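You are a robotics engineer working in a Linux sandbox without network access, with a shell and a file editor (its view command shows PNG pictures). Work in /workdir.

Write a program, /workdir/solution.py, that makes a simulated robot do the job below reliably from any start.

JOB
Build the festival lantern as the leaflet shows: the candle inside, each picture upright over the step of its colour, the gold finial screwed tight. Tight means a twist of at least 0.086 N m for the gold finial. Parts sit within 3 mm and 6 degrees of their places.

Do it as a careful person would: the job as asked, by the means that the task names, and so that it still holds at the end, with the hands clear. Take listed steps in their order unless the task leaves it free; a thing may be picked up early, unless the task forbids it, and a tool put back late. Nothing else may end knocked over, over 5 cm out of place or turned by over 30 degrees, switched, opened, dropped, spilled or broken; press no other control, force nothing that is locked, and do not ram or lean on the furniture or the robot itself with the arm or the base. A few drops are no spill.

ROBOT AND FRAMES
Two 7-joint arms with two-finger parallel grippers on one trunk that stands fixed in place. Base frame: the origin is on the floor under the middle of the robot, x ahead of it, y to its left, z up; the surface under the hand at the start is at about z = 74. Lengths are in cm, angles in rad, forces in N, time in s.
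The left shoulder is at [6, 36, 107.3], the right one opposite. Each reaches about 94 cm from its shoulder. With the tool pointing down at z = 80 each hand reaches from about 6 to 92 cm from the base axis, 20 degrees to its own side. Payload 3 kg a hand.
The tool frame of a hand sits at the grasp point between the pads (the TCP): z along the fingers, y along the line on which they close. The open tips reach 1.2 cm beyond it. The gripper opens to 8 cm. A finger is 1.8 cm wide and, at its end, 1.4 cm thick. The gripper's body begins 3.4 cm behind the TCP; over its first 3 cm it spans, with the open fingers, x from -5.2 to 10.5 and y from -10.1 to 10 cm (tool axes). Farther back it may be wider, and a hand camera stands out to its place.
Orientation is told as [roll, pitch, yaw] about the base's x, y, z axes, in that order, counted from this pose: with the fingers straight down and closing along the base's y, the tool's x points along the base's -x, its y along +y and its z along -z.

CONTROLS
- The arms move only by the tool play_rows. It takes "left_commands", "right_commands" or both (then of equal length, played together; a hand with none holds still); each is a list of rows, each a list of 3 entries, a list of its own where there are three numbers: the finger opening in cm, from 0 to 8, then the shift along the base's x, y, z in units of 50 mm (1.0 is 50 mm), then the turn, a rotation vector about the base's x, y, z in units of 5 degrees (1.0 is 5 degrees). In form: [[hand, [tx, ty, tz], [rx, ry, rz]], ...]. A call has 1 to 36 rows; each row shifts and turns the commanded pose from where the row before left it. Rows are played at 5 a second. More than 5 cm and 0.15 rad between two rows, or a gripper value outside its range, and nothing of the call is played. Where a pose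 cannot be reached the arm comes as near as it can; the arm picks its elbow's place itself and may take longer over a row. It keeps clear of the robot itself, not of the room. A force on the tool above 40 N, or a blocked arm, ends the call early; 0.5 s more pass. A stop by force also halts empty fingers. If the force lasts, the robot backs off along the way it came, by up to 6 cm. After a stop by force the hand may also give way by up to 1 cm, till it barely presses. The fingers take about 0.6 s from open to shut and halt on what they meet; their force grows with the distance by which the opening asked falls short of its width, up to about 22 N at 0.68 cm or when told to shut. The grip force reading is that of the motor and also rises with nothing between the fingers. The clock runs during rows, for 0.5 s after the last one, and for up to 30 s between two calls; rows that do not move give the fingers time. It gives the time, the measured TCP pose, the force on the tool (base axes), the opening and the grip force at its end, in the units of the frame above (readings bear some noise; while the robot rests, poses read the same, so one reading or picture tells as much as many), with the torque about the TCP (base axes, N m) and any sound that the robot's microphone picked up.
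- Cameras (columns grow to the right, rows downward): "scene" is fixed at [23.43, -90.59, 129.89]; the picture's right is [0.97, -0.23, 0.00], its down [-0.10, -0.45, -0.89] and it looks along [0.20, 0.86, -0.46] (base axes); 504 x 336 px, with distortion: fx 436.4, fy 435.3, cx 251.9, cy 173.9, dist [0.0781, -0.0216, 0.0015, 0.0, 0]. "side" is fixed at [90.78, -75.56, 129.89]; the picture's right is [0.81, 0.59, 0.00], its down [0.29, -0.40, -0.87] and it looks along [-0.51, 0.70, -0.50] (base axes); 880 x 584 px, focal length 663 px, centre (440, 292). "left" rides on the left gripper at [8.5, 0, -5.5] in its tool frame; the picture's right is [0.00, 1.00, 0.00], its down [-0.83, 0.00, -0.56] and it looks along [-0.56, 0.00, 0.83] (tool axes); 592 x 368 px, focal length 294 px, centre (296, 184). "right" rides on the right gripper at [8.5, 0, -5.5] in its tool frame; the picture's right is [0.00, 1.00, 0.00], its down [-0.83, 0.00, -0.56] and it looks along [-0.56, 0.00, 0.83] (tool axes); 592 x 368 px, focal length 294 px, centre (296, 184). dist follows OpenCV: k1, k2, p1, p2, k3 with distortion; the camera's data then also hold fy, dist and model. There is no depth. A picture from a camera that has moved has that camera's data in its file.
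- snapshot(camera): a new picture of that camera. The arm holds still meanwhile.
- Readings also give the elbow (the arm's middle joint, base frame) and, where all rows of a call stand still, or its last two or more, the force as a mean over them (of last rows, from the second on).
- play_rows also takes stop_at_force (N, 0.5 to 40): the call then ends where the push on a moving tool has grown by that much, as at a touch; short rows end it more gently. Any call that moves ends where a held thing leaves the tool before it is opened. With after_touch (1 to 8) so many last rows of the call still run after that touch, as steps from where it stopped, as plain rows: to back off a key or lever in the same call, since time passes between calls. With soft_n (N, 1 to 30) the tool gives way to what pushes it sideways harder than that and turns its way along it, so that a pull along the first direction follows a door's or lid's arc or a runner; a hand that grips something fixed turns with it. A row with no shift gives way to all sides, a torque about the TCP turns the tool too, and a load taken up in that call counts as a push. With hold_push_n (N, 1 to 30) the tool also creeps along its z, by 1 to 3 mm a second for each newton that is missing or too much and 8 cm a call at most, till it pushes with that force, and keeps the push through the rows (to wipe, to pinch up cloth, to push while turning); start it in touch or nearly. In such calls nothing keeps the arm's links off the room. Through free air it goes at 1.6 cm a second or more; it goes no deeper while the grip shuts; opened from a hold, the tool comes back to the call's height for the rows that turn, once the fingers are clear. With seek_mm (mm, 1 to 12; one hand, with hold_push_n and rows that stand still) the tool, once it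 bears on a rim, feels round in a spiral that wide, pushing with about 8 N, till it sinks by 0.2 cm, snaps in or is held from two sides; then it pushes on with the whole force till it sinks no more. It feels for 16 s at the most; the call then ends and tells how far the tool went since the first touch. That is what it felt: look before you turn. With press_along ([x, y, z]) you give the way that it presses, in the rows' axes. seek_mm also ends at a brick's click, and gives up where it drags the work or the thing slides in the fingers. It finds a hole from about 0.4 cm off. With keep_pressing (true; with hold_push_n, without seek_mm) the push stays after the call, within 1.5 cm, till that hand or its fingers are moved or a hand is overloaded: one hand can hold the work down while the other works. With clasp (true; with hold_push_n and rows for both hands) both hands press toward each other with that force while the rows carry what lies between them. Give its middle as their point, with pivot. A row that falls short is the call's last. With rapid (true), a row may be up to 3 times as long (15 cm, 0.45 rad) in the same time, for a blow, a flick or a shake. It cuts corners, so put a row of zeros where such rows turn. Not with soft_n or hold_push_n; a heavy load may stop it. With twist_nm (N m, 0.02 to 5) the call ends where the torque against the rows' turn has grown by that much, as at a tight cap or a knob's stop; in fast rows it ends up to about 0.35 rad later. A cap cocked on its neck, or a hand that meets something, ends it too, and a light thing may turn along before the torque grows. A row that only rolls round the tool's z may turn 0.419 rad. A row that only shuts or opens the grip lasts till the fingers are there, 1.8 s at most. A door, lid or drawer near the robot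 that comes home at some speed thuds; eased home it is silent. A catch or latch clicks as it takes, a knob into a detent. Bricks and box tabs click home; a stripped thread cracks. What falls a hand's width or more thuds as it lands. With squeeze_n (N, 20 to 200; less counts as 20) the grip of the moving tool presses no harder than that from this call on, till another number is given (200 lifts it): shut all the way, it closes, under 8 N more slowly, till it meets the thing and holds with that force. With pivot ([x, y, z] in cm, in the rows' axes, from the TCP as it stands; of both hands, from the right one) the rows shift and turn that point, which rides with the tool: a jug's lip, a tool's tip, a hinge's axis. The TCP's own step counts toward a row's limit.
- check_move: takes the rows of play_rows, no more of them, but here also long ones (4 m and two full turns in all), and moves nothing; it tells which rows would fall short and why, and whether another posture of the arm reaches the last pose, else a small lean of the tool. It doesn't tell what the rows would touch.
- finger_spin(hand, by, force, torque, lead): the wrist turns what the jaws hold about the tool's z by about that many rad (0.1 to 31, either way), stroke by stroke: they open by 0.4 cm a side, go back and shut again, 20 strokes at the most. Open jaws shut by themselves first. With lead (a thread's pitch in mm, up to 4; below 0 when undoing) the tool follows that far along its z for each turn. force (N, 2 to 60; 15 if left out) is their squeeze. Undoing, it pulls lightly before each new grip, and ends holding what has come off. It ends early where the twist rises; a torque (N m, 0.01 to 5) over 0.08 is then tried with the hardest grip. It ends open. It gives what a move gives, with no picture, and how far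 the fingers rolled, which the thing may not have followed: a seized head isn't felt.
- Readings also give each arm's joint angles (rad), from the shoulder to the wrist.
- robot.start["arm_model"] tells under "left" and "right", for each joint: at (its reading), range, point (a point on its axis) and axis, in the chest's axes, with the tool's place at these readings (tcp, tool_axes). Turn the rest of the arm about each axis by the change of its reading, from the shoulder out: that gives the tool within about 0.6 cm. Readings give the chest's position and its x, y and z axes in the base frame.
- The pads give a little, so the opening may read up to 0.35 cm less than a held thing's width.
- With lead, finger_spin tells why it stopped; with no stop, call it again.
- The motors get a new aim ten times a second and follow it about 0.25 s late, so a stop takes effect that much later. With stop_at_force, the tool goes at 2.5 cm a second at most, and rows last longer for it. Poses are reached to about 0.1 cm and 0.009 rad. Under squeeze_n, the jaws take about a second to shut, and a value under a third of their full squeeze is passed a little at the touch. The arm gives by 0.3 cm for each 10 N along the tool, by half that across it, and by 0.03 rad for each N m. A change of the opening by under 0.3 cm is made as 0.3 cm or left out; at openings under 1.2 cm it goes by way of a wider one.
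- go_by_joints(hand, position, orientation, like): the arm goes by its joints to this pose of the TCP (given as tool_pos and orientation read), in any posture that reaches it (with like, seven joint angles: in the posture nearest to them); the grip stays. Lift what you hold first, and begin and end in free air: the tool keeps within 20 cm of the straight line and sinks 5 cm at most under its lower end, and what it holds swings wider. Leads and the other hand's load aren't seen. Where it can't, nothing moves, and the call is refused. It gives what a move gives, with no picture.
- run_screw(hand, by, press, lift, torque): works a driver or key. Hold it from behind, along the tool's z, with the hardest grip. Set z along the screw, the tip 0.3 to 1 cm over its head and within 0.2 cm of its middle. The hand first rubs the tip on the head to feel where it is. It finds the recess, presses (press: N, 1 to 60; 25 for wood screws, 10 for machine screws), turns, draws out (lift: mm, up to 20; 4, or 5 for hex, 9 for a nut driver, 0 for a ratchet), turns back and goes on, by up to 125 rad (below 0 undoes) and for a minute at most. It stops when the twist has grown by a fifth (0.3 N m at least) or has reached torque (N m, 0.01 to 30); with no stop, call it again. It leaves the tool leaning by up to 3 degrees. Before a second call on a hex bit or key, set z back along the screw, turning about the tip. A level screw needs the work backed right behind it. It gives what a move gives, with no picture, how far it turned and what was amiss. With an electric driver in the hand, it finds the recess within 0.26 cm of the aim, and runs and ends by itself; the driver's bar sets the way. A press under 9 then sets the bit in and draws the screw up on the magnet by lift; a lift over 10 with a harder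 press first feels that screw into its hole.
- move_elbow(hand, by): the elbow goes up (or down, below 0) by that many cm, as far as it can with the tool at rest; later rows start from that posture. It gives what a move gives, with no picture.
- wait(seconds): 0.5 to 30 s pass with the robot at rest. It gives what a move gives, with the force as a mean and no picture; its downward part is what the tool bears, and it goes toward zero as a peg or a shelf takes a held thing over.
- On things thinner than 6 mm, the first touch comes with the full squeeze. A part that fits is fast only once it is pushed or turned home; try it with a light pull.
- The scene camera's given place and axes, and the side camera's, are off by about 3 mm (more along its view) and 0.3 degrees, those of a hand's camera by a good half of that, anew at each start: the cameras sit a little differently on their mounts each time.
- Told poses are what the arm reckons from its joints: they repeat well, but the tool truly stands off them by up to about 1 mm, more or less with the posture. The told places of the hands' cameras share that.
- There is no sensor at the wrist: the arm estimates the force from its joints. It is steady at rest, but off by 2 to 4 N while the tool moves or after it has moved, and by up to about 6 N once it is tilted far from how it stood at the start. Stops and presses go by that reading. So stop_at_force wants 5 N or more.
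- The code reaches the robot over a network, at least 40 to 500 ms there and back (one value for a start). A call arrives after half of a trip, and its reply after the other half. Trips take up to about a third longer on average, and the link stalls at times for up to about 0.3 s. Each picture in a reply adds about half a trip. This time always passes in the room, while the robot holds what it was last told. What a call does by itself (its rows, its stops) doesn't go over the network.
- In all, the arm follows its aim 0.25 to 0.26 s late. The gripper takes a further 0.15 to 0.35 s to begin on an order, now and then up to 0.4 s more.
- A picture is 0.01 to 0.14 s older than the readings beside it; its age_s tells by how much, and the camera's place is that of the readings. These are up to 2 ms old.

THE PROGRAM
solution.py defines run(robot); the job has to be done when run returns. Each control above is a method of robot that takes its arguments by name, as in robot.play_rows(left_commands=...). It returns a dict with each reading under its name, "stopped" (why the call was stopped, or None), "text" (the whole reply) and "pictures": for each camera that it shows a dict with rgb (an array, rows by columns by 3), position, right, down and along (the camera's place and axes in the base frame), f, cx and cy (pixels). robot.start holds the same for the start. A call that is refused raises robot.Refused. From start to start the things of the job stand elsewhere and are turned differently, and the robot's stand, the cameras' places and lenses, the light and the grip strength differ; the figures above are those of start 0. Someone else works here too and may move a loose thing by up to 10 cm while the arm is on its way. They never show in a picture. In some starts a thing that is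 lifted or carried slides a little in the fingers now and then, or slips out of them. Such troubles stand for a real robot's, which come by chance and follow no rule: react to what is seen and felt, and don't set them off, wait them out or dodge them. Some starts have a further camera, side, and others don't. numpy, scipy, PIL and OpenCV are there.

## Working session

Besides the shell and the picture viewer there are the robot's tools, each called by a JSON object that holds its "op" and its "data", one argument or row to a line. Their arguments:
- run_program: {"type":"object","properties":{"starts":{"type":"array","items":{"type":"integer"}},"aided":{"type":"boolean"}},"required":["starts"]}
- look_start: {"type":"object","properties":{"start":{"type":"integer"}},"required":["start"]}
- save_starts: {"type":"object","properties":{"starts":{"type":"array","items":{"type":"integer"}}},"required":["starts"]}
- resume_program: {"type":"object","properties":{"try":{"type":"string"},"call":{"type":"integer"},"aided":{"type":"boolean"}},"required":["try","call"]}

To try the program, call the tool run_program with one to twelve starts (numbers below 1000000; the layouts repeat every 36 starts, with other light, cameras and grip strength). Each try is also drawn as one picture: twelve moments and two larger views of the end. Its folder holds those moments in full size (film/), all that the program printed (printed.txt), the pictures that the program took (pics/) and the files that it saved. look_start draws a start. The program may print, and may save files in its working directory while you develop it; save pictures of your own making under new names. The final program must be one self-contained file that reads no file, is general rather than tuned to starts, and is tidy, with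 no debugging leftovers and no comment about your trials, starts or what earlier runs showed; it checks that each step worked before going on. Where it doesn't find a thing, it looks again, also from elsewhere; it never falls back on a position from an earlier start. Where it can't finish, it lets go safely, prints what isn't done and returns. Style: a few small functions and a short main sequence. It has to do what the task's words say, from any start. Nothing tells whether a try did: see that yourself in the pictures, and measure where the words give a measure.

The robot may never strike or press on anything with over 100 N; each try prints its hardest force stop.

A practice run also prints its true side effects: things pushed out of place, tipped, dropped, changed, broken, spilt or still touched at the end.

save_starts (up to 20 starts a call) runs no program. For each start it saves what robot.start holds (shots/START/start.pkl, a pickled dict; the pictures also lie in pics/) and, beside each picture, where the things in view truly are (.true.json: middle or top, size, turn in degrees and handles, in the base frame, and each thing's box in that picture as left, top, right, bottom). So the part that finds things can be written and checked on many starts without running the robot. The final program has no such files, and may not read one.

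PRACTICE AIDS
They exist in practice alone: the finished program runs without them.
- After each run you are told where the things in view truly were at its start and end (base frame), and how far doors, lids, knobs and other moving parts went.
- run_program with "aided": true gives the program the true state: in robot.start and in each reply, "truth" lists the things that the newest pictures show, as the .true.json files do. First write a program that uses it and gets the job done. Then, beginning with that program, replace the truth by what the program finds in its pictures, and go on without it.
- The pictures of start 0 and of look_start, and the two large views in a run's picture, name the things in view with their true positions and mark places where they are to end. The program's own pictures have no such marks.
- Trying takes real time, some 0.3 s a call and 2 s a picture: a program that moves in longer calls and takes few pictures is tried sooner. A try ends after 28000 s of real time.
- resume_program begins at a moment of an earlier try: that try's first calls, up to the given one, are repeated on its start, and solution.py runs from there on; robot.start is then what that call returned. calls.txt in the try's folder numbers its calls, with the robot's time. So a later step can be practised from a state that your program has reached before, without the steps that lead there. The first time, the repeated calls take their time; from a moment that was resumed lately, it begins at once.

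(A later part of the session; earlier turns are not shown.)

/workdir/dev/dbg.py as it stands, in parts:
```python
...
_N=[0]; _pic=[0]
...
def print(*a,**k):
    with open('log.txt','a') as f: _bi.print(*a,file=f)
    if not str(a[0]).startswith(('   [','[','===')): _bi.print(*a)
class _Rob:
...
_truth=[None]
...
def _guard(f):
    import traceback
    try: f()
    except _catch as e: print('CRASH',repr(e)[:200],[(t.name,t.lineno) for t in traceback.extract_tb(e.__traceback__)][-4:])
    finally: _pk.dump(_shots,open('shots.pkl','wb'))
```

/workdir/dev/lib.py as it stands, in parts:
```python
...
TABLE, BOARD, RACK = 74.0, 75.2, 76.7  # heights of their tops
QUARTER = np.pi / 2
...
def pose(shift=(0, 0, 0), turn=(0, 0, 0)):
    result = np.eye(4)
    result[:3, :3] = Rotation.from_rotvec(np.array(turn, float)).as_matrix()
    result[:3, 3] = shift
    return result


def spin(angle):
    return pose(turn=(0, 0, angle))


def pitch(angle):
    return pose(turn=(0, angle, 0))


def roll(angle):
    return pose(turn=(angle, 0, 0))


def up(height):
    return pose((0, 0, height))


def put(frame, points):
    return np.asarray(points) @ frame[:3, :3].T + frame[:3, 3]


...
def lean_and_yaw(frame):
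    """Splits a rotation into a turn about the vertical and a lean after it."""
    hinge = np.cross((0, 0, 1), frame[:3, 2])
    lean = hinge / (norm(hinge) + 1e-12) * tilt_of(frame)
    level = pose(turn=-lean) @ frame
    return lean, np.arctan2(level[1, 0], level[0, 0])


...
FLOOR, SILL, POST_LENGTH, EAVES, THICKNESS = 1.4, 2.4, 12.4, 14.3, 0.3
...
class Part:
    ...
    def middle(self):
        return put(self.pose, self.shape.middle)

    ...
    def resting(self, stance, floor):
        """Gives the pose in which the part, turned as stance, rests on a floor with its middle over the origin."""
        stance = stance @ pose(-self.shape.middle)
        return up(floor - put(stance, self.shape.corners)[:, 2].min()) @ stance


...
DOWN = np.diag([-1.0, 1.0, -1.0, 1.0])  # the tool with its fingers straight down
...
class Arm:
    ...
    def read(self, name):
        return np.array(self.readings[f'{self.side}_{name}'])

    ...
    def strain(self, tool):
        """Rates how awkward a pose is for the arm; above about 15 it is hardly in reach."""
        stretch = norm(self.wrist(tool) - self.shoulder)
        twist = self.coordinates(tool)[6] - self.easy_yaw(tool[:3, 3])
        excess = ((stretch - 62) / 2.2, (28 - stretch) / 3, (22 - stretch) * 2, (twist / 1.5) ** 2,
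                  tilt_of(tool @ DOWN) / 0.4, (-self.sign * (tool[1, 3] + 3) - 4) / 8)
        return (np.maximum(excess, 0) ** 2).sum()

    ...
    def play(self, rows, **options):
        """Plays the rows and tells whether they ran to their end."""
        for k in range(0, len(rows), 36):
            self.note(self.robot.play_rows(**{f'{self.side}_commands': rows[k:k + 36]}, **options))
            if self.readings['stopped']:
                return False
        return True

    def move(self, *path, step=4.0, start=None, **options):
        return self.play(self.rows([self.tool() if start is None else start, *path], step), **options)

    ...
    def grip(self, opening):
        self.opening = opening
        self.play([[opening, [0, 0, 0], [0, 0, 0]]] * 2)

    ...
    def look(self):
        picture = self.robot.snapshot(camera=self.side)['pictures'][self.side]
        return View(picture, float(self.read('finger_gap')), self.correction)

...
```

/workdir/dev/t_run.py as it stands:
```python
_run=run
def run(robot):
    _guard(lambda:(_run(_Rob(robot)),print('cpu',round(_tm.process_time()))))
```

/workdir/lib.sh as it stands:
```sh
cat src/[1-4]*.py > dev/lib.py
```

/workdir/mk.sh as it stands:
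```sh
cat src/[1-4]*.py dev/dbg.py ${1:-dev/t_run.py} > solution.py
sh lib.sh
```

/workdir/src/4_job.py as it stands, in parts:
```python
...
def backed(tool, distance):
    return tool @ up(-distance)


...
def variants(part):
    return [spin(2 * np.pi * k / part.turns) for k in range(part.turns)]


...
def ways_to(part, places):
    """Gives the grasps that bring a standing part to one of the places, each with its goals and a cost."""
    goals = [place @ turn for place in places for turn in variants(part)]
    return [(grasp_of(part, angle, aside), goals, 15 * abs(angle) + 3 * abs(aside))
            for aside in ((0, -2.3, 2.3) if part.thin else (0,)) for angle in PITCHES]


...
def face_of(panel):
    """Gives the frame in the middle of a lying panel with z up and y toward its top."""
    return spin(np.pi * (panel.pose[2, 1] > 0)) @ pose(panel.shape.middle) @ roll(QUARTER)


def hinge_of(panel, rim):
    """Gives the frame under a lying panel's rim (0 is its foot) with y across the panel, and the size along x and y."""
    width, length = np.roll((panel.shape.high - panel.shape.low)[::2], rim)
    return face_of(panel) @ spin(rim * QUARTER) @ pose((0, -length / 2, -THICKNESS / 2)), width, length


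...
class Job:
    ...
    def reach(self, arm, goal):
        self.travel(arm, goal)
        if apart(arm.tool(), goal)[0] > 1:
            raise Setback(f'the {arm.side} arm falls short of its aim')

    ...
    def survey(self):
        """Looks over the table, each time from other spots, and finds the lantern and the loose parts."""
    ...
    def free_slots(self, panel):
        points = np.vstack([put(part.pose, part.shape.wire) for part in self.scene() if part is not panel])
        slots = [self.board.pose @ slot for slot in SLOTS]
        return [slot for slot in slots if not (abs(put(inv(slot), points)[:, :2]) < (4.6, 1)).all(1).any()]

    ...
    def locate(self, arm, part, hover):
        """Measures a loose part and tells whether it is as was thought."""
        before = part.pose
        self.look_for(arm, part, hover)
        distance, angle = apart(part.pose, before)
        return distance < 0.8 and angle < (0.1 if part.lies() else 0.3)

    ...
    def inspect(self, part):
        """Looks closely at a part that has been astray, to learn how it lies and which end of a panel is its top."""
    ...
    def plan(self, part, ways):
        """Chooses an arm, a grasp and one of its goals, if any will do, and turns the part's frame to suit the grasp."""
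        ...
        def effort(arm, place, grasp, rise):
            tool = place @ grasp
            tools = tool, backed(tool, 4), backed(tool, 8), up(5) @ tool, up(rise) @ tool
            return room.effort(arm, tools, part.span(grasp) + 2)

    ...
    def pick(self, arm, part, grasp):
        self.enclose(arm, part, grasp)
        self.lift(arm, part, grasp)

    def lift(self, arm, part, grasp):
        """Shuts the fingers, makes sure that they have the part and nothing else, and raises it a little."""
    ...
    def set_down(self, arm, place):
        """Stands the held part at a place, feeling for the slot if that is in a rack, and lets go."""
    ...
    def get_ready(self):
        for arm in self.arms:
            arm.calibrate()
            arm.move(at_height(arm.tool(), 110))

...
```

```bash
cd /workdir && cat > dev/t_p.py <<'E'
def _tr(arm,panel,tag):
    arm.look(); th=_truth[0]; th=th.get('things',[]) if isinstance(th,dict) else th
    t=[t for t in th if panel.name.split()[0] in t['name'] and 'picture' in t['name']]
    print(f'[{_N[0]}] {tag}',[(x['centre'],x['tilt'],x['yaw']) for x in t],'tcp',arm.read('tool_pos'),'f',arm.read('wrist_force'),'gap',arm.read('finger_gap'))
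def _lay(job,arm,panel,xy,yaw,floor):
    foot=pose((*xy,floor+.4))@spin(yaw)@pose((0,-5.2,0))@roll(-.65)
    goal=min((foot@t@inv(arm.hold) for t in variants(panel)),key=arm.strain)
    job.reach(arm,goal); arm.load=None; arm.grip(2); arm.move(backed(arm.tool(),5),step=1); arm.move(up(5)@arm.tool())
    panel.pose=pose((*xy,floor+.15))@spin(yaw)@pose((0,-5.2,0))@roll(-QUARTER)
def _take(job,panel):
    arm,g,_=job.plan(panel,ways_to(panel,[panel.pose])); job.locate(arm,panel,backed(panel.pose@g,7)); job.pick(arm,panel,g); return arm
def _corner(job,arm,panel):
    face=pose(panel.middle())@spin(lean_and_yaw(panel.pose@face_of(panel))[1])
    opts=[face@pose((sx*4.4,sy*5.25,0))@spin(np.arctan2(sy,sx))@pose((-2.4,0,1.6))@spin(s)@DOWN for sx,sy,s in product((-1,1),(-1,1),(0,np.pi))]
    room=job.room(panel); t=min(opts,key=lambda t:room.effort(arm,[up(1)@t],8)); arm.opening=8
    job.reach(arm,up(1.5)@t); arm.move(up(-2)@t,step=.2,stop_at_force=6); arm.move(up(.05)@arm.tool()); _tr(arm,panel,'corner down')
    arm.opening=0; arm.play([[0,[0,0,0],[0,0,0]]]*6,squeeze_n=20); _tr(arm,panel,'corner shut')
    arm.move(up(2)@arm.tool(),step=.5); _tr(arm,panel,'corner lifted'); arm.opening=8; arm.play([[8,[0,0,0],[0,0,0]]]*3,squeeze_n=200); arm.move(up(5)@arm.tool())
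def _pivot(job,arm,panel,out,trace):
    rim=max(range(4),key=lambda r:(panel.pose@hinge_of(panel,r)[0])[:3,1]@out); h,w,L=hinge_of(panel,rim)
    H=pose((*(panel.pose@h)[:2,3],TABLE))@spin(lean_and_yaw(panel.pose@h)[1])
    def tool(H,rise,lean,bite,gap,side): return H@roll(rise)@pose((0,L,0))@roll(-rise-lean)@pose((0,-gap/2,1.2-bite))@spin(side)@DOWN
    side=min((0,np.pi),key=lambda s:arm.strain(tool(H,0,0,0,8,s))); arm.opening=8; o=H[:3,1]
    t=pose(.8*o)@tool(H,0,.06,0,8,side); job.reach(arm,up(2)@t); arm.move(up(-1)@t,step=.2,stop_at_force=6); _tr(arm,panel,'down')
    t=up(.05)@arm.look().tool; arm.move(t,pose(-9*o)@t,start=arm.look().tool,step=.4,stop_at_force=8); _tr(arm,panel,'pushed')
    now=arm.look().tool; H=pose((now-tool(H,0,.06,0,8,side))[:3,3])@H
    path=[tool(H,r,.06+.3*r,0,8,side) for r in np.linspace(0,.45,16)]
    arm.play(arm.rows([now,now],1)*5+arm.rows([now,*path],.4),hold_push_n=8,press_along=list(-o)); _tr(arm,panel,'phase1')
    last=arm.look().tool; print('   [0] off plan',(last-path[-1])[:3,3])
    keys=[(.45,.2,.1,8),(.8,.4,.8,6),(1.17,.4,1.7,3),(1.17,.4,3,3)]
    for a,b in zip(keys,keys[1:]):
        rows=[]
        for r,l,bi,g in np.linspace(a,b,11)[1:]:
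            t=tool(H,r,l,bi,g,side); arm.opening=g; rows+=arm.rows([last,t],.6); last=t
        arm.play(rows)
        if trace: _tr(arm,panel,f'key {b}')
    rows=[]
    for g in (2.4,1.8,1.2,0,0):
        t=tool(H,1.17,.4,3,max(g,.3),side); arm.opening=g; rows+=arm.rows([last,t],.6); last=t
    arm.play(rows); grasp=h@pose((0,L+1.2-3,THICKNESS/2))@roll(-QUARTER)@spin(side)@DOWN
    job.lift(arm,panel,grasp); _tr(arm,panel,'lifted'); print('=== pivot ok')
def run(robot):
    job=Job(_Rob(robot))
    def go():
        job.get_ready(); job.survey(); B=job.board.pose; far=B[0,3]<55
        for k,panel in enumerate(job.parts[5:9]):
          try:
            arm=_take(job,panel)
            xy=put(B,(25,-22,0))[:2] if far else put(B,(0,-45,0))[:2]; out=B[:3,0] if far else -B[:3,1]
            _lay(job,arm,panel,xy,np.arctan2(out[1],out[0])-QUARTER+(0,.3,QUARTER-.15,-.55)[k],TABLE); job.inspect(panel)
            if k==0: _corner(job,arm,panel); job.inspect(panel)
            for n in range(3):
                try: _pivot(job,arm,panel,out,True); break
                except Setback as e: print('=== pivot failed',e); job.inspect(panel)
            else: break
            job.set_down(arm,min((s@t@panel.resting(pitch(q*QUARTER),0) for s in job.free_slots(panel) for t in variants(panel) for q in range(4)),key=lambda g:arm.strain(g@arm.grasp)))
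          except Setback as e: print('=== setback',e); break
    _guard(go)
E
sh mk.sh dev/t_p.py; T=dev/t_p.py OMP_NUM_THREADS=1 S=a timeout 300 python dev/simu.py 4 2>&1 | tail -n 3; grep -v " fit \|search" runs/sima/log.txt | tail -n 14 | cut -c1-170
```

```text
off seat: [('candle', np.float64(25.51)), ('post', np.float64(29.27)), ('post', np.float64(23.75)), ('post', np.float64(18.47)), ('post', np.float64(13.87)), ('purple panel', np.float64(32.16)), ('orange panel', np.float64(34.41)), ('blue panel', np.float64(23.19)), ('yellow panel', np.float64(19.6)), ('top frame', np.float64(24.39)), ('large roof', np.float64(27.92)), ('small roof', np.float64(39.32)), ('finial', np.float64(31.54))]
[96] lift SETBACK the fingers missed the purple panel
=== pivot failed the fingers missed the purple panel
[100] inspect purple panel at [ 71.253 -28.115  80.417] tilt 0 slope 90 board [48.269 -6.085 75.117 -0.003  0.002 -0.002] | err [ 0.03  0.   -0.03] yaw 0.1 tilt 0.0/0
[104] down [(array([ 71.226, -28.115,  80.45 ]), 0, np.float64(90.00295794189621))] tcp [ 64.024 -28.126  74.438] f [0. 0. 0.] gap 8
[108] pushed [(array([ 71.226, -28.115,  80.45 ]), 0, np.float64(90.00295794189621))] tcp [ 73.024 -28.113  74.488] f [0. 0. 0.] gap 8
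[111] phase1 [(array([ 71.226, -28.115,  80.45 ]), 0, np.float64(90.00295794189621))] tcp [ 73.84  -28.111  79.569] f [0. 0. 0.] gap 8
   [0] off plan [-0. -0. -0.]
[114] key (0.8, 0.4, 0.8, 6) [(array([ 71.226, -28.115,  80.45 ]), 0, np.float64(90.00295794189621))] tcp [ 74.895 -28.11   82.119] f [0. 0. 0.] gap 6.0
[116] key (1.17, 0.4, 1.7, 3) [(array([ 71.226, -28.115,  80.45 ]), 0, np.float64(90.00295794189621))] tcp [ 77.082 -28.107  82.841] f [0. 0. 0.] gap 3.0
[118] key (1.17, 0.4, 3, 3) [(array([ 71.226, -28.115,  80.45 ]), 0, np.float64(90.00295794189621))] tcp [ 77.589 -28.106  81.644] f [0. 0. 0.] gap 3.0
[122] lift SETBACK the fingers missed the purple panel
=== pivot failed the fingers missed the purple panel
[126] inspect purple panel at [ 71.259 -28.114  80.405] tilt 0 slope 90 board [48.271 -6.072 75.118 -0.003  0.002 -0.002] | err [ 0.03  0.   -0.05] yaw 0.1 tilt 0.0/0
off seat: [('candle', np.float64(25.51)), ('post', np.float64(29.27)), ('post', np.float64(23.75)), ('post', np.float64(18.47)), ('post', np.float64(13.87)), ('purple pan
```

```bash
cd /workdir && ls && wc -l src/*.py && cat dev/t_p.py
```

```text
dev
lib.sh
log.txt
log1.txt
log2.txt
mk.sh
pics
res.sh
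runs
shots
solution.py
src
src_030
src_033
src_041
src_042
src_043
src_046
src_048
start0
  318 src/1_geometry.py
  322 src/2_vision.py
  211 src/3_arm.py
  771 src/4_job.py
 1622 total
def _tr(arm,panel,tag):
    arm.look(); th=_truth[0]; th=th.get('things',[]) if isinstance(th,dict) else th
    t=[t for t in th if panel.name.split()[0] in t['name'] and 'picture' in t['name']]
    print(f'[{_N[0]}] {tag}',[(x['centre'],x['tilt'],x['yaw']) for x in t],'tcp',arm.read('tool_pos'),'f',arm.read('wrist_force'),'gap',arm.read('finger_gap'))
def _lay(job,arm,panel,xy,yaw,floor):
    foot=pose((*xy,floor+.4))@spin(yaw)@pose((0,-5.2,0))@roll(-.65)
    goal=min((foot@t@inv(arm.hold) for t in variants(panel)),key=arm.strain)
    job.reach(arm,goal); arm.load=None; arm.grip(2); arm.move(backed(arm.tool(),5),step=1); arm.move(up(5)@arm.tool())
    panel.pose=pose((*xy,floor+.15))@spin(yaw)@pose((0,-5.2,0))@roll(-QUARTER)
def _take(job,panel):
    arm,g,_=job.plan(panel,ways_to(panel,[panel.pose])); job.locate(arm,panel,backed(panel.pose@g,7)); job.pick(arm,panel,g); return arm
def _corner(job,arm,panel):
    face=pose(panel.middle())@spin(lean_and_yaw(panel.pose@face_of(panel))[1])
    opts=[face@pose((sx*4.4,sy*5.25,0))@spin(np.arctan2(sy,sx))@pose((-2.4,0,1.6))@spin(s)@DOWN for sx,sy,s in product((-1,1),(-1,1),(0,np.pi))]
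    room=job.room(panel); t=min(opts,key=lambda t:room.effort(arm,[up(1)@t],8)); arm.opening=8
    job.reach(arm,up(1.5)@t); arm.move(up(-2)@t,step=.2,stop_at_force=6); arm.move(up(.05)@arm.tool()); _tr(arm,panel,'corner down')
    arm.opening=0; arm.play([[0,[0,0,0],[0,0,0]]]*6,squeeze_n=20); _tr(arm,panel,'corner shut')
    arm.move(up(2)@arm.tool(),step=.5); _tr(arm,panel,'corner lifted'); arm.opening=8; arm.play([[8,[0,0,0],[0,0,0]]]*3,squeeze_n=200); arm.move(up(5)@arm.tool())
def _pivot(job,arm,panel,out,trace):
    rim=max(range(4),key=lambda r:(panel.pose@hinge_of(panel,r)[0])[:3,1]@out); h,w,L=hinge_of(panel,rim)
    H=pose((*(panel.pose@h)[:2,3],TABLE))@spin(lean_and_yaw(panel.pose@h)[1])
    def tool(H,rise,lean,bite,gap,side): return H@roll(rise)@pose((0,L,0))@roll(-rise-lean)@pose((0,-gap/2,1.2-bite))@spin(side)@DOWN
    side=min((0,np.pi),key=lambda s:arm.strain(tool(H,0,0,0,8,s))); arm.opening=8; o=H[:3,1]
    t=pose(.8*o)@tool(H,0,.06,0,8,side); job.reach(arm,up(2)@t); arm.move(up(-1)@t,step=.2,stop_at_force=6); _tr(arm,panel,'down')
    t=up(.05)@arm.look().tool; arm.move(t,pose(-9*o)@t,start=arm.look().tool,step=.4,stop_at_force=8); _tr(arm,panel,'pushed')
    now=arm.look().tool; H=pose((now-tool(H,0,.06,0,8,side))[:3,3])@H
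    path=[tool(H,r,.06+.3*r,0,8,side) for r in np.linspace(0,.45,16)]
    arm.play(arm.rows([now,now],1)*5+arm.rows([now,*path],.4),hold_push_n=8,press_along=list(-o)); _tr(arm,panel,'phase1')
    last=arm.look().tool; print('   [0] off plan',(last-path[-1])[:3,3])
    keys=[(.45,.2,.1,8),(.8,.4,.8,6),(1.17,.4,1.7,3),(1.17,.4,3,3)]
    for a,b in zip(keys,keys[1:]):
        rows=[]
        for r,l,bi,g in np.linspace(a,b,11)[1:]:
            t=tool(H,r,l,bi,g,side); arm.opening=g; rows+=arm.rows([last,t],.6); last=t
        arm.play(rows)
        if trace: _tr(arm,panel,f'key {b}')
    rows=[]
    for g in (2.4,1.8,1.2,0,0):
        t=tool(H,1.17,.4,3,max(g,.3),side); arm.opening=g; rows+=arm.rows([last,t],.6); last=t
    arm.play(rows); grasp=h@pose((0,L+1.2-3,THICKNESS/2))@roll(-QUARTER)@spin(side)@DOWN
    job.lift(arm,panel,grasp); _tr(arm,panel,'lifted'); print('=== pivot ok')
def run(robot):
    job=Job(_Rob(robot))
    def go():
        job.get_ready(); job.survey(); B=job.board.pose; far=B[0,3]<55
        for k,panel in enumerate(job.parts[5:9]):
          try:
            arm=_take(job,panel)
            xy=put(B,(25,-22,0))[:2] if far else put(B,(0,-45,0))[:2]; out=B[:3,0] if far else -B[:3,1]
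            _lay(job,arm,panel,xy,np.arctan2(out[1],out[0])-QUARTER+(0,.3,QUARTER-.15,-.55)[k],TABLE); job.inspect(panel)
            if k==0: _corner(job,arm,panel); job.inspect(panel)
            for n in range(3):
                try: _pivot(job,arm,panel,out,True); break
                except Setback as e: print('=== pivot failed',e); job.inspect(panel)
            else: break
            job.set_down(arm,min((s@t@panel.resting(pitch(q*QUARTER),0) for s in job.free_slots(panel) for t in variants(panel) for q in range(4)),key=lambda g:arm.strain(g@arm.grasp)))
          except Setback as e: print('=== setback',e); break
    _guard(go)
```

```bash
cd /workdir && cat src/1_geometry.py
```

```text
"""Builds the festival lantern with two arms, guided by the cameras on the hands.

Lengths are in cm and angles in rad. A pose is a 4 x 4 matrix; a part's own
frame has its origin under its middle and z up.
"""
from collections import Counter
from contextlib import suppress
from copy import copy
from dataclasses import dataclass
from functools import cache
from itertools import cycle, product, takewhile

import cv2
import numpy as np
from numpy.lib.stride_tricks import sliding_window_view
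from numpy.linalg import inv, norm
from scipy.optimize import least_squares
from scipy.spatial import ConvexHull
from scipy.spatial.transform import Rotation

TABLE, BOARD, RACK = 74.0, 75.2, 76.7  # heights of their tops
QUARTER = np.pi / 2
ROUND = 12  # so many turns are tried for a round part


class Setback(Exception):
    """A step did not work out; the job may look again and retry."""


# ---------------------------------------------------------------- geometry

def pose(shift=(0, 0, 0), turn=(0, 0, 0)):
    result = np.eye(4)
    result[:3, :3] = Rotation.from_rotvec(np.array(turn, float)).as_matrix()
    result[:3, 3] = shift
    return result


def spin(angle):
    return pose(turn=(0, 0, angle))


def pitch(angle):
    return pose(turn=(0, angle, 0))


def roll(angle):
    return pose(turn=(angle, 0, 0))


def up(height):
    return pose((0, 0, height))


def put(frame, points):
    return np.asarray(points) @ frame[:3, :3].T + frame[:3, 3]


def turn_of(frame):
    return Rotation.from_matrix(frame[:3, :3]).as_rotvec()


def tilt_of(frame):
    return np.arccos(np.clip(frame[2, 2], -1, 1))


def lean_and_yaw(frame):
    """Splits a rotation into a turn about the vertical and a lean after it."""
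    hinge = np.cross((0, 0, 1), frame[:3, 2])
    lean = hinge / (norm(hinge) + 1e-12) * tilt_of(frame)
    level = pose(turn=-lean) @ frame
    return lean, np.arctan2(level[1, 0], level[0, 0])


def wrap(angle, period=2 * np.pi):
    return (angle + period / 2) % period - period / 2


def box(colour, xs, ys, zs):
    return [(colour, np.array(list(product(xs, ys, zs)), float))]


def lathe(colour, *profile, sides=24):
    angles = (np.arange(sides) + 0.5) * 2 * np.pi / sides
    return [(colour, np.array([(r * np.cos(a), r * np.sin(a), z)
                               for r, z in profile for a in angles]))]


def pyramid(colour, *profile):
    return lathe(colour, *[(half * np.sqrt(2), z) for half, z in profile], sides=4)


def moved(frame, solids):
    return [(colour, put(frame, corners)) for colour, corners in solids]


def around(solids, count=4):
    return sum((moved(spin(k * 2 * np.pi / count), solids) for k in range(count)), [])


def tube(colour, inner, outer, zs):
    return around(box(colour, (inner, outer), (-outer, outer), zs))


def edges_of(hull):
    """Gives the ends of each edge of a convex solid and the normals of the faces that meet there."""
    for i, neighbours in enumerate(hull.neighbors):
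        for j in neighbours[neighbours > i]:
            a, b = hull.equations[[i, j], :3]
            if a @ b < 0.9999:
                yield *hull.points[np.intersect1d(hull.simplices[i], hull.simplices[j])], a, b


class Shape:
    """Coloured convex solids with points along the edges of the sharp ones."""

    def __init__(self, sharp, rounded=(), fewest=1):
        self.sharp, self.rounded = sharp, rounded
        self.solids = solids = [*sharp, *rounded]
        hulls = [ConvexHull(corners) for _, corners in solids]
        self.colours = np.array([colour for colour, _ in solids])
        self.planes = [np.unique(hull.equations.round(6), axis=0) for hull in hulls]
        self.corners = np.vstack([corners for _, corners in solids])
        self.low, self.high = self.corners.min(0), self.corners.max(0)
        self.middle = (self.low + self.high) / 2
        samples = [(*sample, hull.points.mean(0), [k] * 3)
                   for k, hull in enumerate(hulls[:len(sharp)]) for sample in self.along_edges(hull, fewest)]
        samples = np.array(samples)
        samples = samples[self.on_surface(samples)].transpose(1, 0, 2)
        self.points, self.tangents, self.face_a, self.face_b, self.centres, owners = samples
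        self.hues = self.colours[owners[:, 0].astype(int)]
        wire = np.vstack([np.linspace(p, q, 2 + int(norm(q - p) / 0.7)) for hull in hulls for p, q, _, _ in edges_of(hull)])
        wire = wire[np.argsort(-wire[:, 2])]
        self.wire = wire[np.unique((wire / 0.5).round(), axis=0, return_index=True)[1]]

    @staticmethod
    def along_edges(hull, fewest):
        for p, q, a, b in edges_of(hull):
            count = max(fewest, round(5 * np.sqrt(norm(q - p))))
            for k in range(count):
                yield p + (q - p) * (k + 0.5) / count, (q - p) / norm(q - p), a, b

    def on_surface(self, samples):
        """Tells which edge points are not on a seam between solids of one colour."""
        points, _, a, b, _, owners = samples.transpose(1, 0, 2)
        owners = owners[:, 0].astype(int)
        free = np.ones(len(points), bool)
        for k, planes in enumerate(self.planes):
            kin = (self.colours[owners] == self.colours[k]) & (owners != k)
            for way in (a + b, a - b, b - a):
                free &= ~kin | (((points + 0.01 * way) @ planes[:, :3].T + planes[:, 3]).max(1) > 0)
        return free

    def hides(self, eye, points, hues=None):
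        """Tells which points lie behind the shape, or behind solids of their own hue."""
        rays = eye - points
        lengths = norm(rays, axis=1)
        off_line = norm(np.cross(rays, eye - self.middle), axis=1) / lengths
        near = off_line < norm(self.high - self.middle)
        hidden = np.zeros(len(points), bool)
        for colour, planes in zip(self.colours, self.planes):
            k = np.flatnonzero(near if hues is None else near & (hues == colour))
            if len(k):
                rate = rays[k] @ planes[:, :3].T + 1e-12
                crossing = -(points[k] @ planes[:, :3].T + planes[:, 3] + 0.005) / rate
                enter = np.where(rate < 0, crossing, 0).max(1).clip(0)
                leave = np.where(rate > 0, crossing, 1).min(1).clip(None, 1)
                hidden[k] |= (leave - enter) * lengths[k] > 0.01
        return hidden

    def edges_facing(self, eye, creases):
        """Gives the points on the solids' outlines, and on their creases if asked."""
        rays = (eye - self.points) / norm(eye - self.points, axis=1, keepdims=True)
        a, b = (rays * self.face_a).sum(1), (rays * self.face_b).sum(1)
        sharp = (self.face_a * self.face_b).sum(1) < 0.85
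        return np.flatnonzero((a * b < 0) | ((np.minimum(a, b) > 0.1) & sharp & creases))


# ---------------------------------------------------------------- the kit

SIDES = ('yellow', 'blue', 'orange', 'purple')  # the steps, anticlockwise from the plinth's -y
FLOOR, SILL, POST_LENGTH, EAVES, THICKNESS = 1.4, 2.4, 12.4, 14.3, 0.3
SLOTS = [pose((-10, -16 - 5.6 * k, 0)) for k in range(4)]  # of the panel rack, on the board
SOCKETS = [pose((-9, 14.5 + 6 * k, 0)) for k in range(4)]


def board_shape():
    slot, socket = around(box('green', (-3, 3), (0.25, 0.7), (0, 1.4)), 2), tube('green', 1.1, 1.4, (0, 1.1))
    racks = [moved(place, slot) for place in SLOTS] + [moved(place, socket) for place in SOCKETS]
    return Shape(sum(racks, box('green', (-17, 17), (-37, 37), (TABLE - BOARD, 0))))


def plinth_shape():
    sockets = around(moved(pose((5, 5, 0)), tube('brown', 1.065, 1.4, (FLOOR, SILL))))
    ring = around(box('gold', (2.055, 2.3), (-0.3, 0.3), (FLOOR, 1.9)), 24)
    steps = [moved(spin(k * QUARTER), box(colour, (-3.6, 3.6), (-5.6, -4.4), (FLOOR, SILL))
                   + box(colour, (-3, 3), (-7.1, -5.6), (FLOOR, 1.9)))
             for k, colour in enumerate(SIDES)]
    return Shape(sum(steps, sockets + ring), pyramid('brown', (7.5, 0), (7.5, FLOOR)))


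def post_shape():
    return Shape(pyramid('red', (0.5, 0), (0.5, POST_LENGTH))
                 + around(box('red', (0.225, 0.89), (0.225, 0.89), (0, POST_LENGTH))))


def panel_shape(colour):
    profile = ((4.15, 0), (4.4, 0.5), (4.4, 10.5))
    corners = [(side * x, face * THICKNESS / 2, z) for side, face, (x, z) in product((-1, 1), (-1, 1), profile)]
    return Shape([(colour, np.array(corners))], fewest=10)


def frame_shape():
    return Shape(around(box('red', (3.5, 6.5), (3.5, 6.5), (0, 0.75)))
                 + pyramid('red', (6.48, 0.8), (6.48, 1.28)) + pyramid('red', (1.08, 1.28), (1.08, 6.98))
                 + lathe('gold', (0.3, 6.98), (0.3, 8.1), sides=12),
                 around(box('gold', (6, 6.45), (-3.5, 3.5), (0, 0.75))))


def roof_shape(half, height):
    slopes = around([('blue', np.array([(x, side * x, z) for side in (-1, 1) for x, z in
                                        ((half - 0.6, 0.1), (1.75, 0.1), (1.75, height - 1.1))]))])
    return Shape(tube('blue', 1.15, half, (0, 0.35)) + tube('blue', 1.15, 1.8, (0.35, height)), slopes)


def candle_shape():
    return Shape(lathe('cream', (1.8, 0), (1.9, 0.1), (1.9, 3.4), (1.7, 3.6))
                 + lathe('gold', (0.25, 3.6), (0.45, 4.2), (0.12, 5.35), sides=12))


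def finial_shape():
    return Shape(lathe('gold', (1.7, 0), (1.7, 0.3)) + lathe('gold', (1.25, 0.3), (1.25, 1.3), (0.68, 1.75))
                 + lathe('gold', (0.66, 1.75), (0.87, 2.2), (0.72, 2.65), (0.15, 3.2)))


@dataclass(eq=False)
class Part:
    """A piece of the kit."""
    name: str
    shape: Shape
    turns: int = 1  # in how many turns about its axis it looks the same
    seat: np.ndarray = None  # its pose in the finished lantern, in the plinth's frame
    step: int = 0  # in the leaflet
    grip: float = 0  # the height at which the TCP holds it
    depth: float = 0  # how far it goes down from the first contact to its seat
    slide: float = 0  # the last bit of the way, which it slides by itself
    thread: float = 0  # the last bit of the way, which it is screwed down
    tilts: tuple = ()  # at which it may come to rest besides upright
    waists: tuple = ()  # the heights at which it may be taken when it lies
    racked: bool = False
    snug: bool = False  # it has to be pressed home
    covers: bool = False  # in the fingers it hides its seat from the camera
    rests_on: tuple = ()
    pose: np.ndarray = None
    home: np.ndarray = None  # where it was first taken
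    seated: bool = False

    def hides(self, eye, points, hues=None):
        back = inv(self.pose)
        return self.shape.hides(put(back, eye), put(back, points), hues)

    def corners(self):
        return put(self.pose, self.shape.corners)

    def middle(self):
        return put(self.pose, self.shape.middle)

    @property
    def thin(self):
        return self.name.endswith('panel')

    @property
    def ends(self):
        """Gives the turns that may put the part's ends one for the other without changing its looks much."""
        return [np.eye(4), up(self.shape.high[2]) @ pitch(np.pi)][:1 + self.racked]

    def lies(self):
        return tilt_of(self.pose) > 0.8 and not self.covers

    def span(self, grasp):
        """Gives how far the fingers have to be open to get round the part."""
        x, y, z = put(inv(grasp), self.shape.wire).T
        return max(2 * abs(y[(abs(x) < 1.3) & (z < 1.2)]).max(initial=0), THICKNESS)

    def resting(self, stance, floor):
        """Gives the pose in which the part, turned as stance, rests on a floor with its middle over the origin."""
        stance = stance @ pose(-self.shape.middle)
        return up(floor - put(stance, self.shape.corners)[:, 2].min()) @ stance


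@cache
def joined(*parts):
    """Gives the shape that these parts make when they are in their seats."""
    return Shape(sum((moved(part.seat, part.shape.sharp) for part in parts), []),
                 sum((moved(part.seat, part.shape.rounded) for part in parts), []))


def make_kit():
    """Gives the board, the plinth and the other parts in the leaflet's order."""
    board = Part('board', board_shape())
    plinth = Part('plinth', plinth_shape(), seat=np.eye(4))
    candle = Part('candle', candle_shape(), ROUND, up(FLOOR), step=2, grip=2.8, depth=0.55, snug=True,
                  tilts=(0.45, QUARTER), waists=(1.9,))
    posts = [Part('post', post_shape(), 4, spin(k * QUARTER) @ pose((5, -5, FLOOR)), step=3, grip=11.5, depth=1.0,
                  tilts=(0.45, 0.9, 1.33, QUARTER), waists=(8.9, 10.8), racked=True) for k in range(4)]
    panels = [Part(f'{colour} panel', panel_shape(colour), 2, spin(k * QUARTER) @ pose((0, -5, SILL)),
                   step=5 - k // 2, grip=8.6, depth=11.4, tilts=(0.08, 0.28, 0.55, 1.0, 1.45), racked=True,
                   rests_on=(posts[k - 1], posts[k])) for k, colour in enumerate(SIDES)]
    frame = Part('top frame', frame_shape(), 4, up(FLOOR + POST_LENGTH - 0.8), step=6, grip=6.0, depth=0.8,
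                 tilts=(0.15, 0.5, 0.9), covers=True, rests_on=posts)
    large = Part('large roof', roof_shape(7.8, 3.0), 4, up(EAVES), step=7, grip=3.1, depth=6.9, slide=0.45,
                 tilts=(0.15, 0.5, 0.9), covers=True, rests_on=[frame])
    small = Part('small roof', roof_shape(4.6, 2.8), 4, up(EAVES + 3), step=8, grip=2.8, depth=3.9,
                 tilts=(0.2, 0.5, 0.9), covers=True, rests_on=[frame])
    finial = Part('finial', finial_shape(), ROUND, up(EAVES + 5.8), step=9, grip=1.7, depth=1.1, thread=0.5,
                  tilts=(0.45, 1.94), waists=(0.15,), rests_on=[frame])
    yellow, blue, orange, purple = panels
    return board, plinth, [candle, *posts, purple, orange, blue, yellow, frame, large, small, finial]
```

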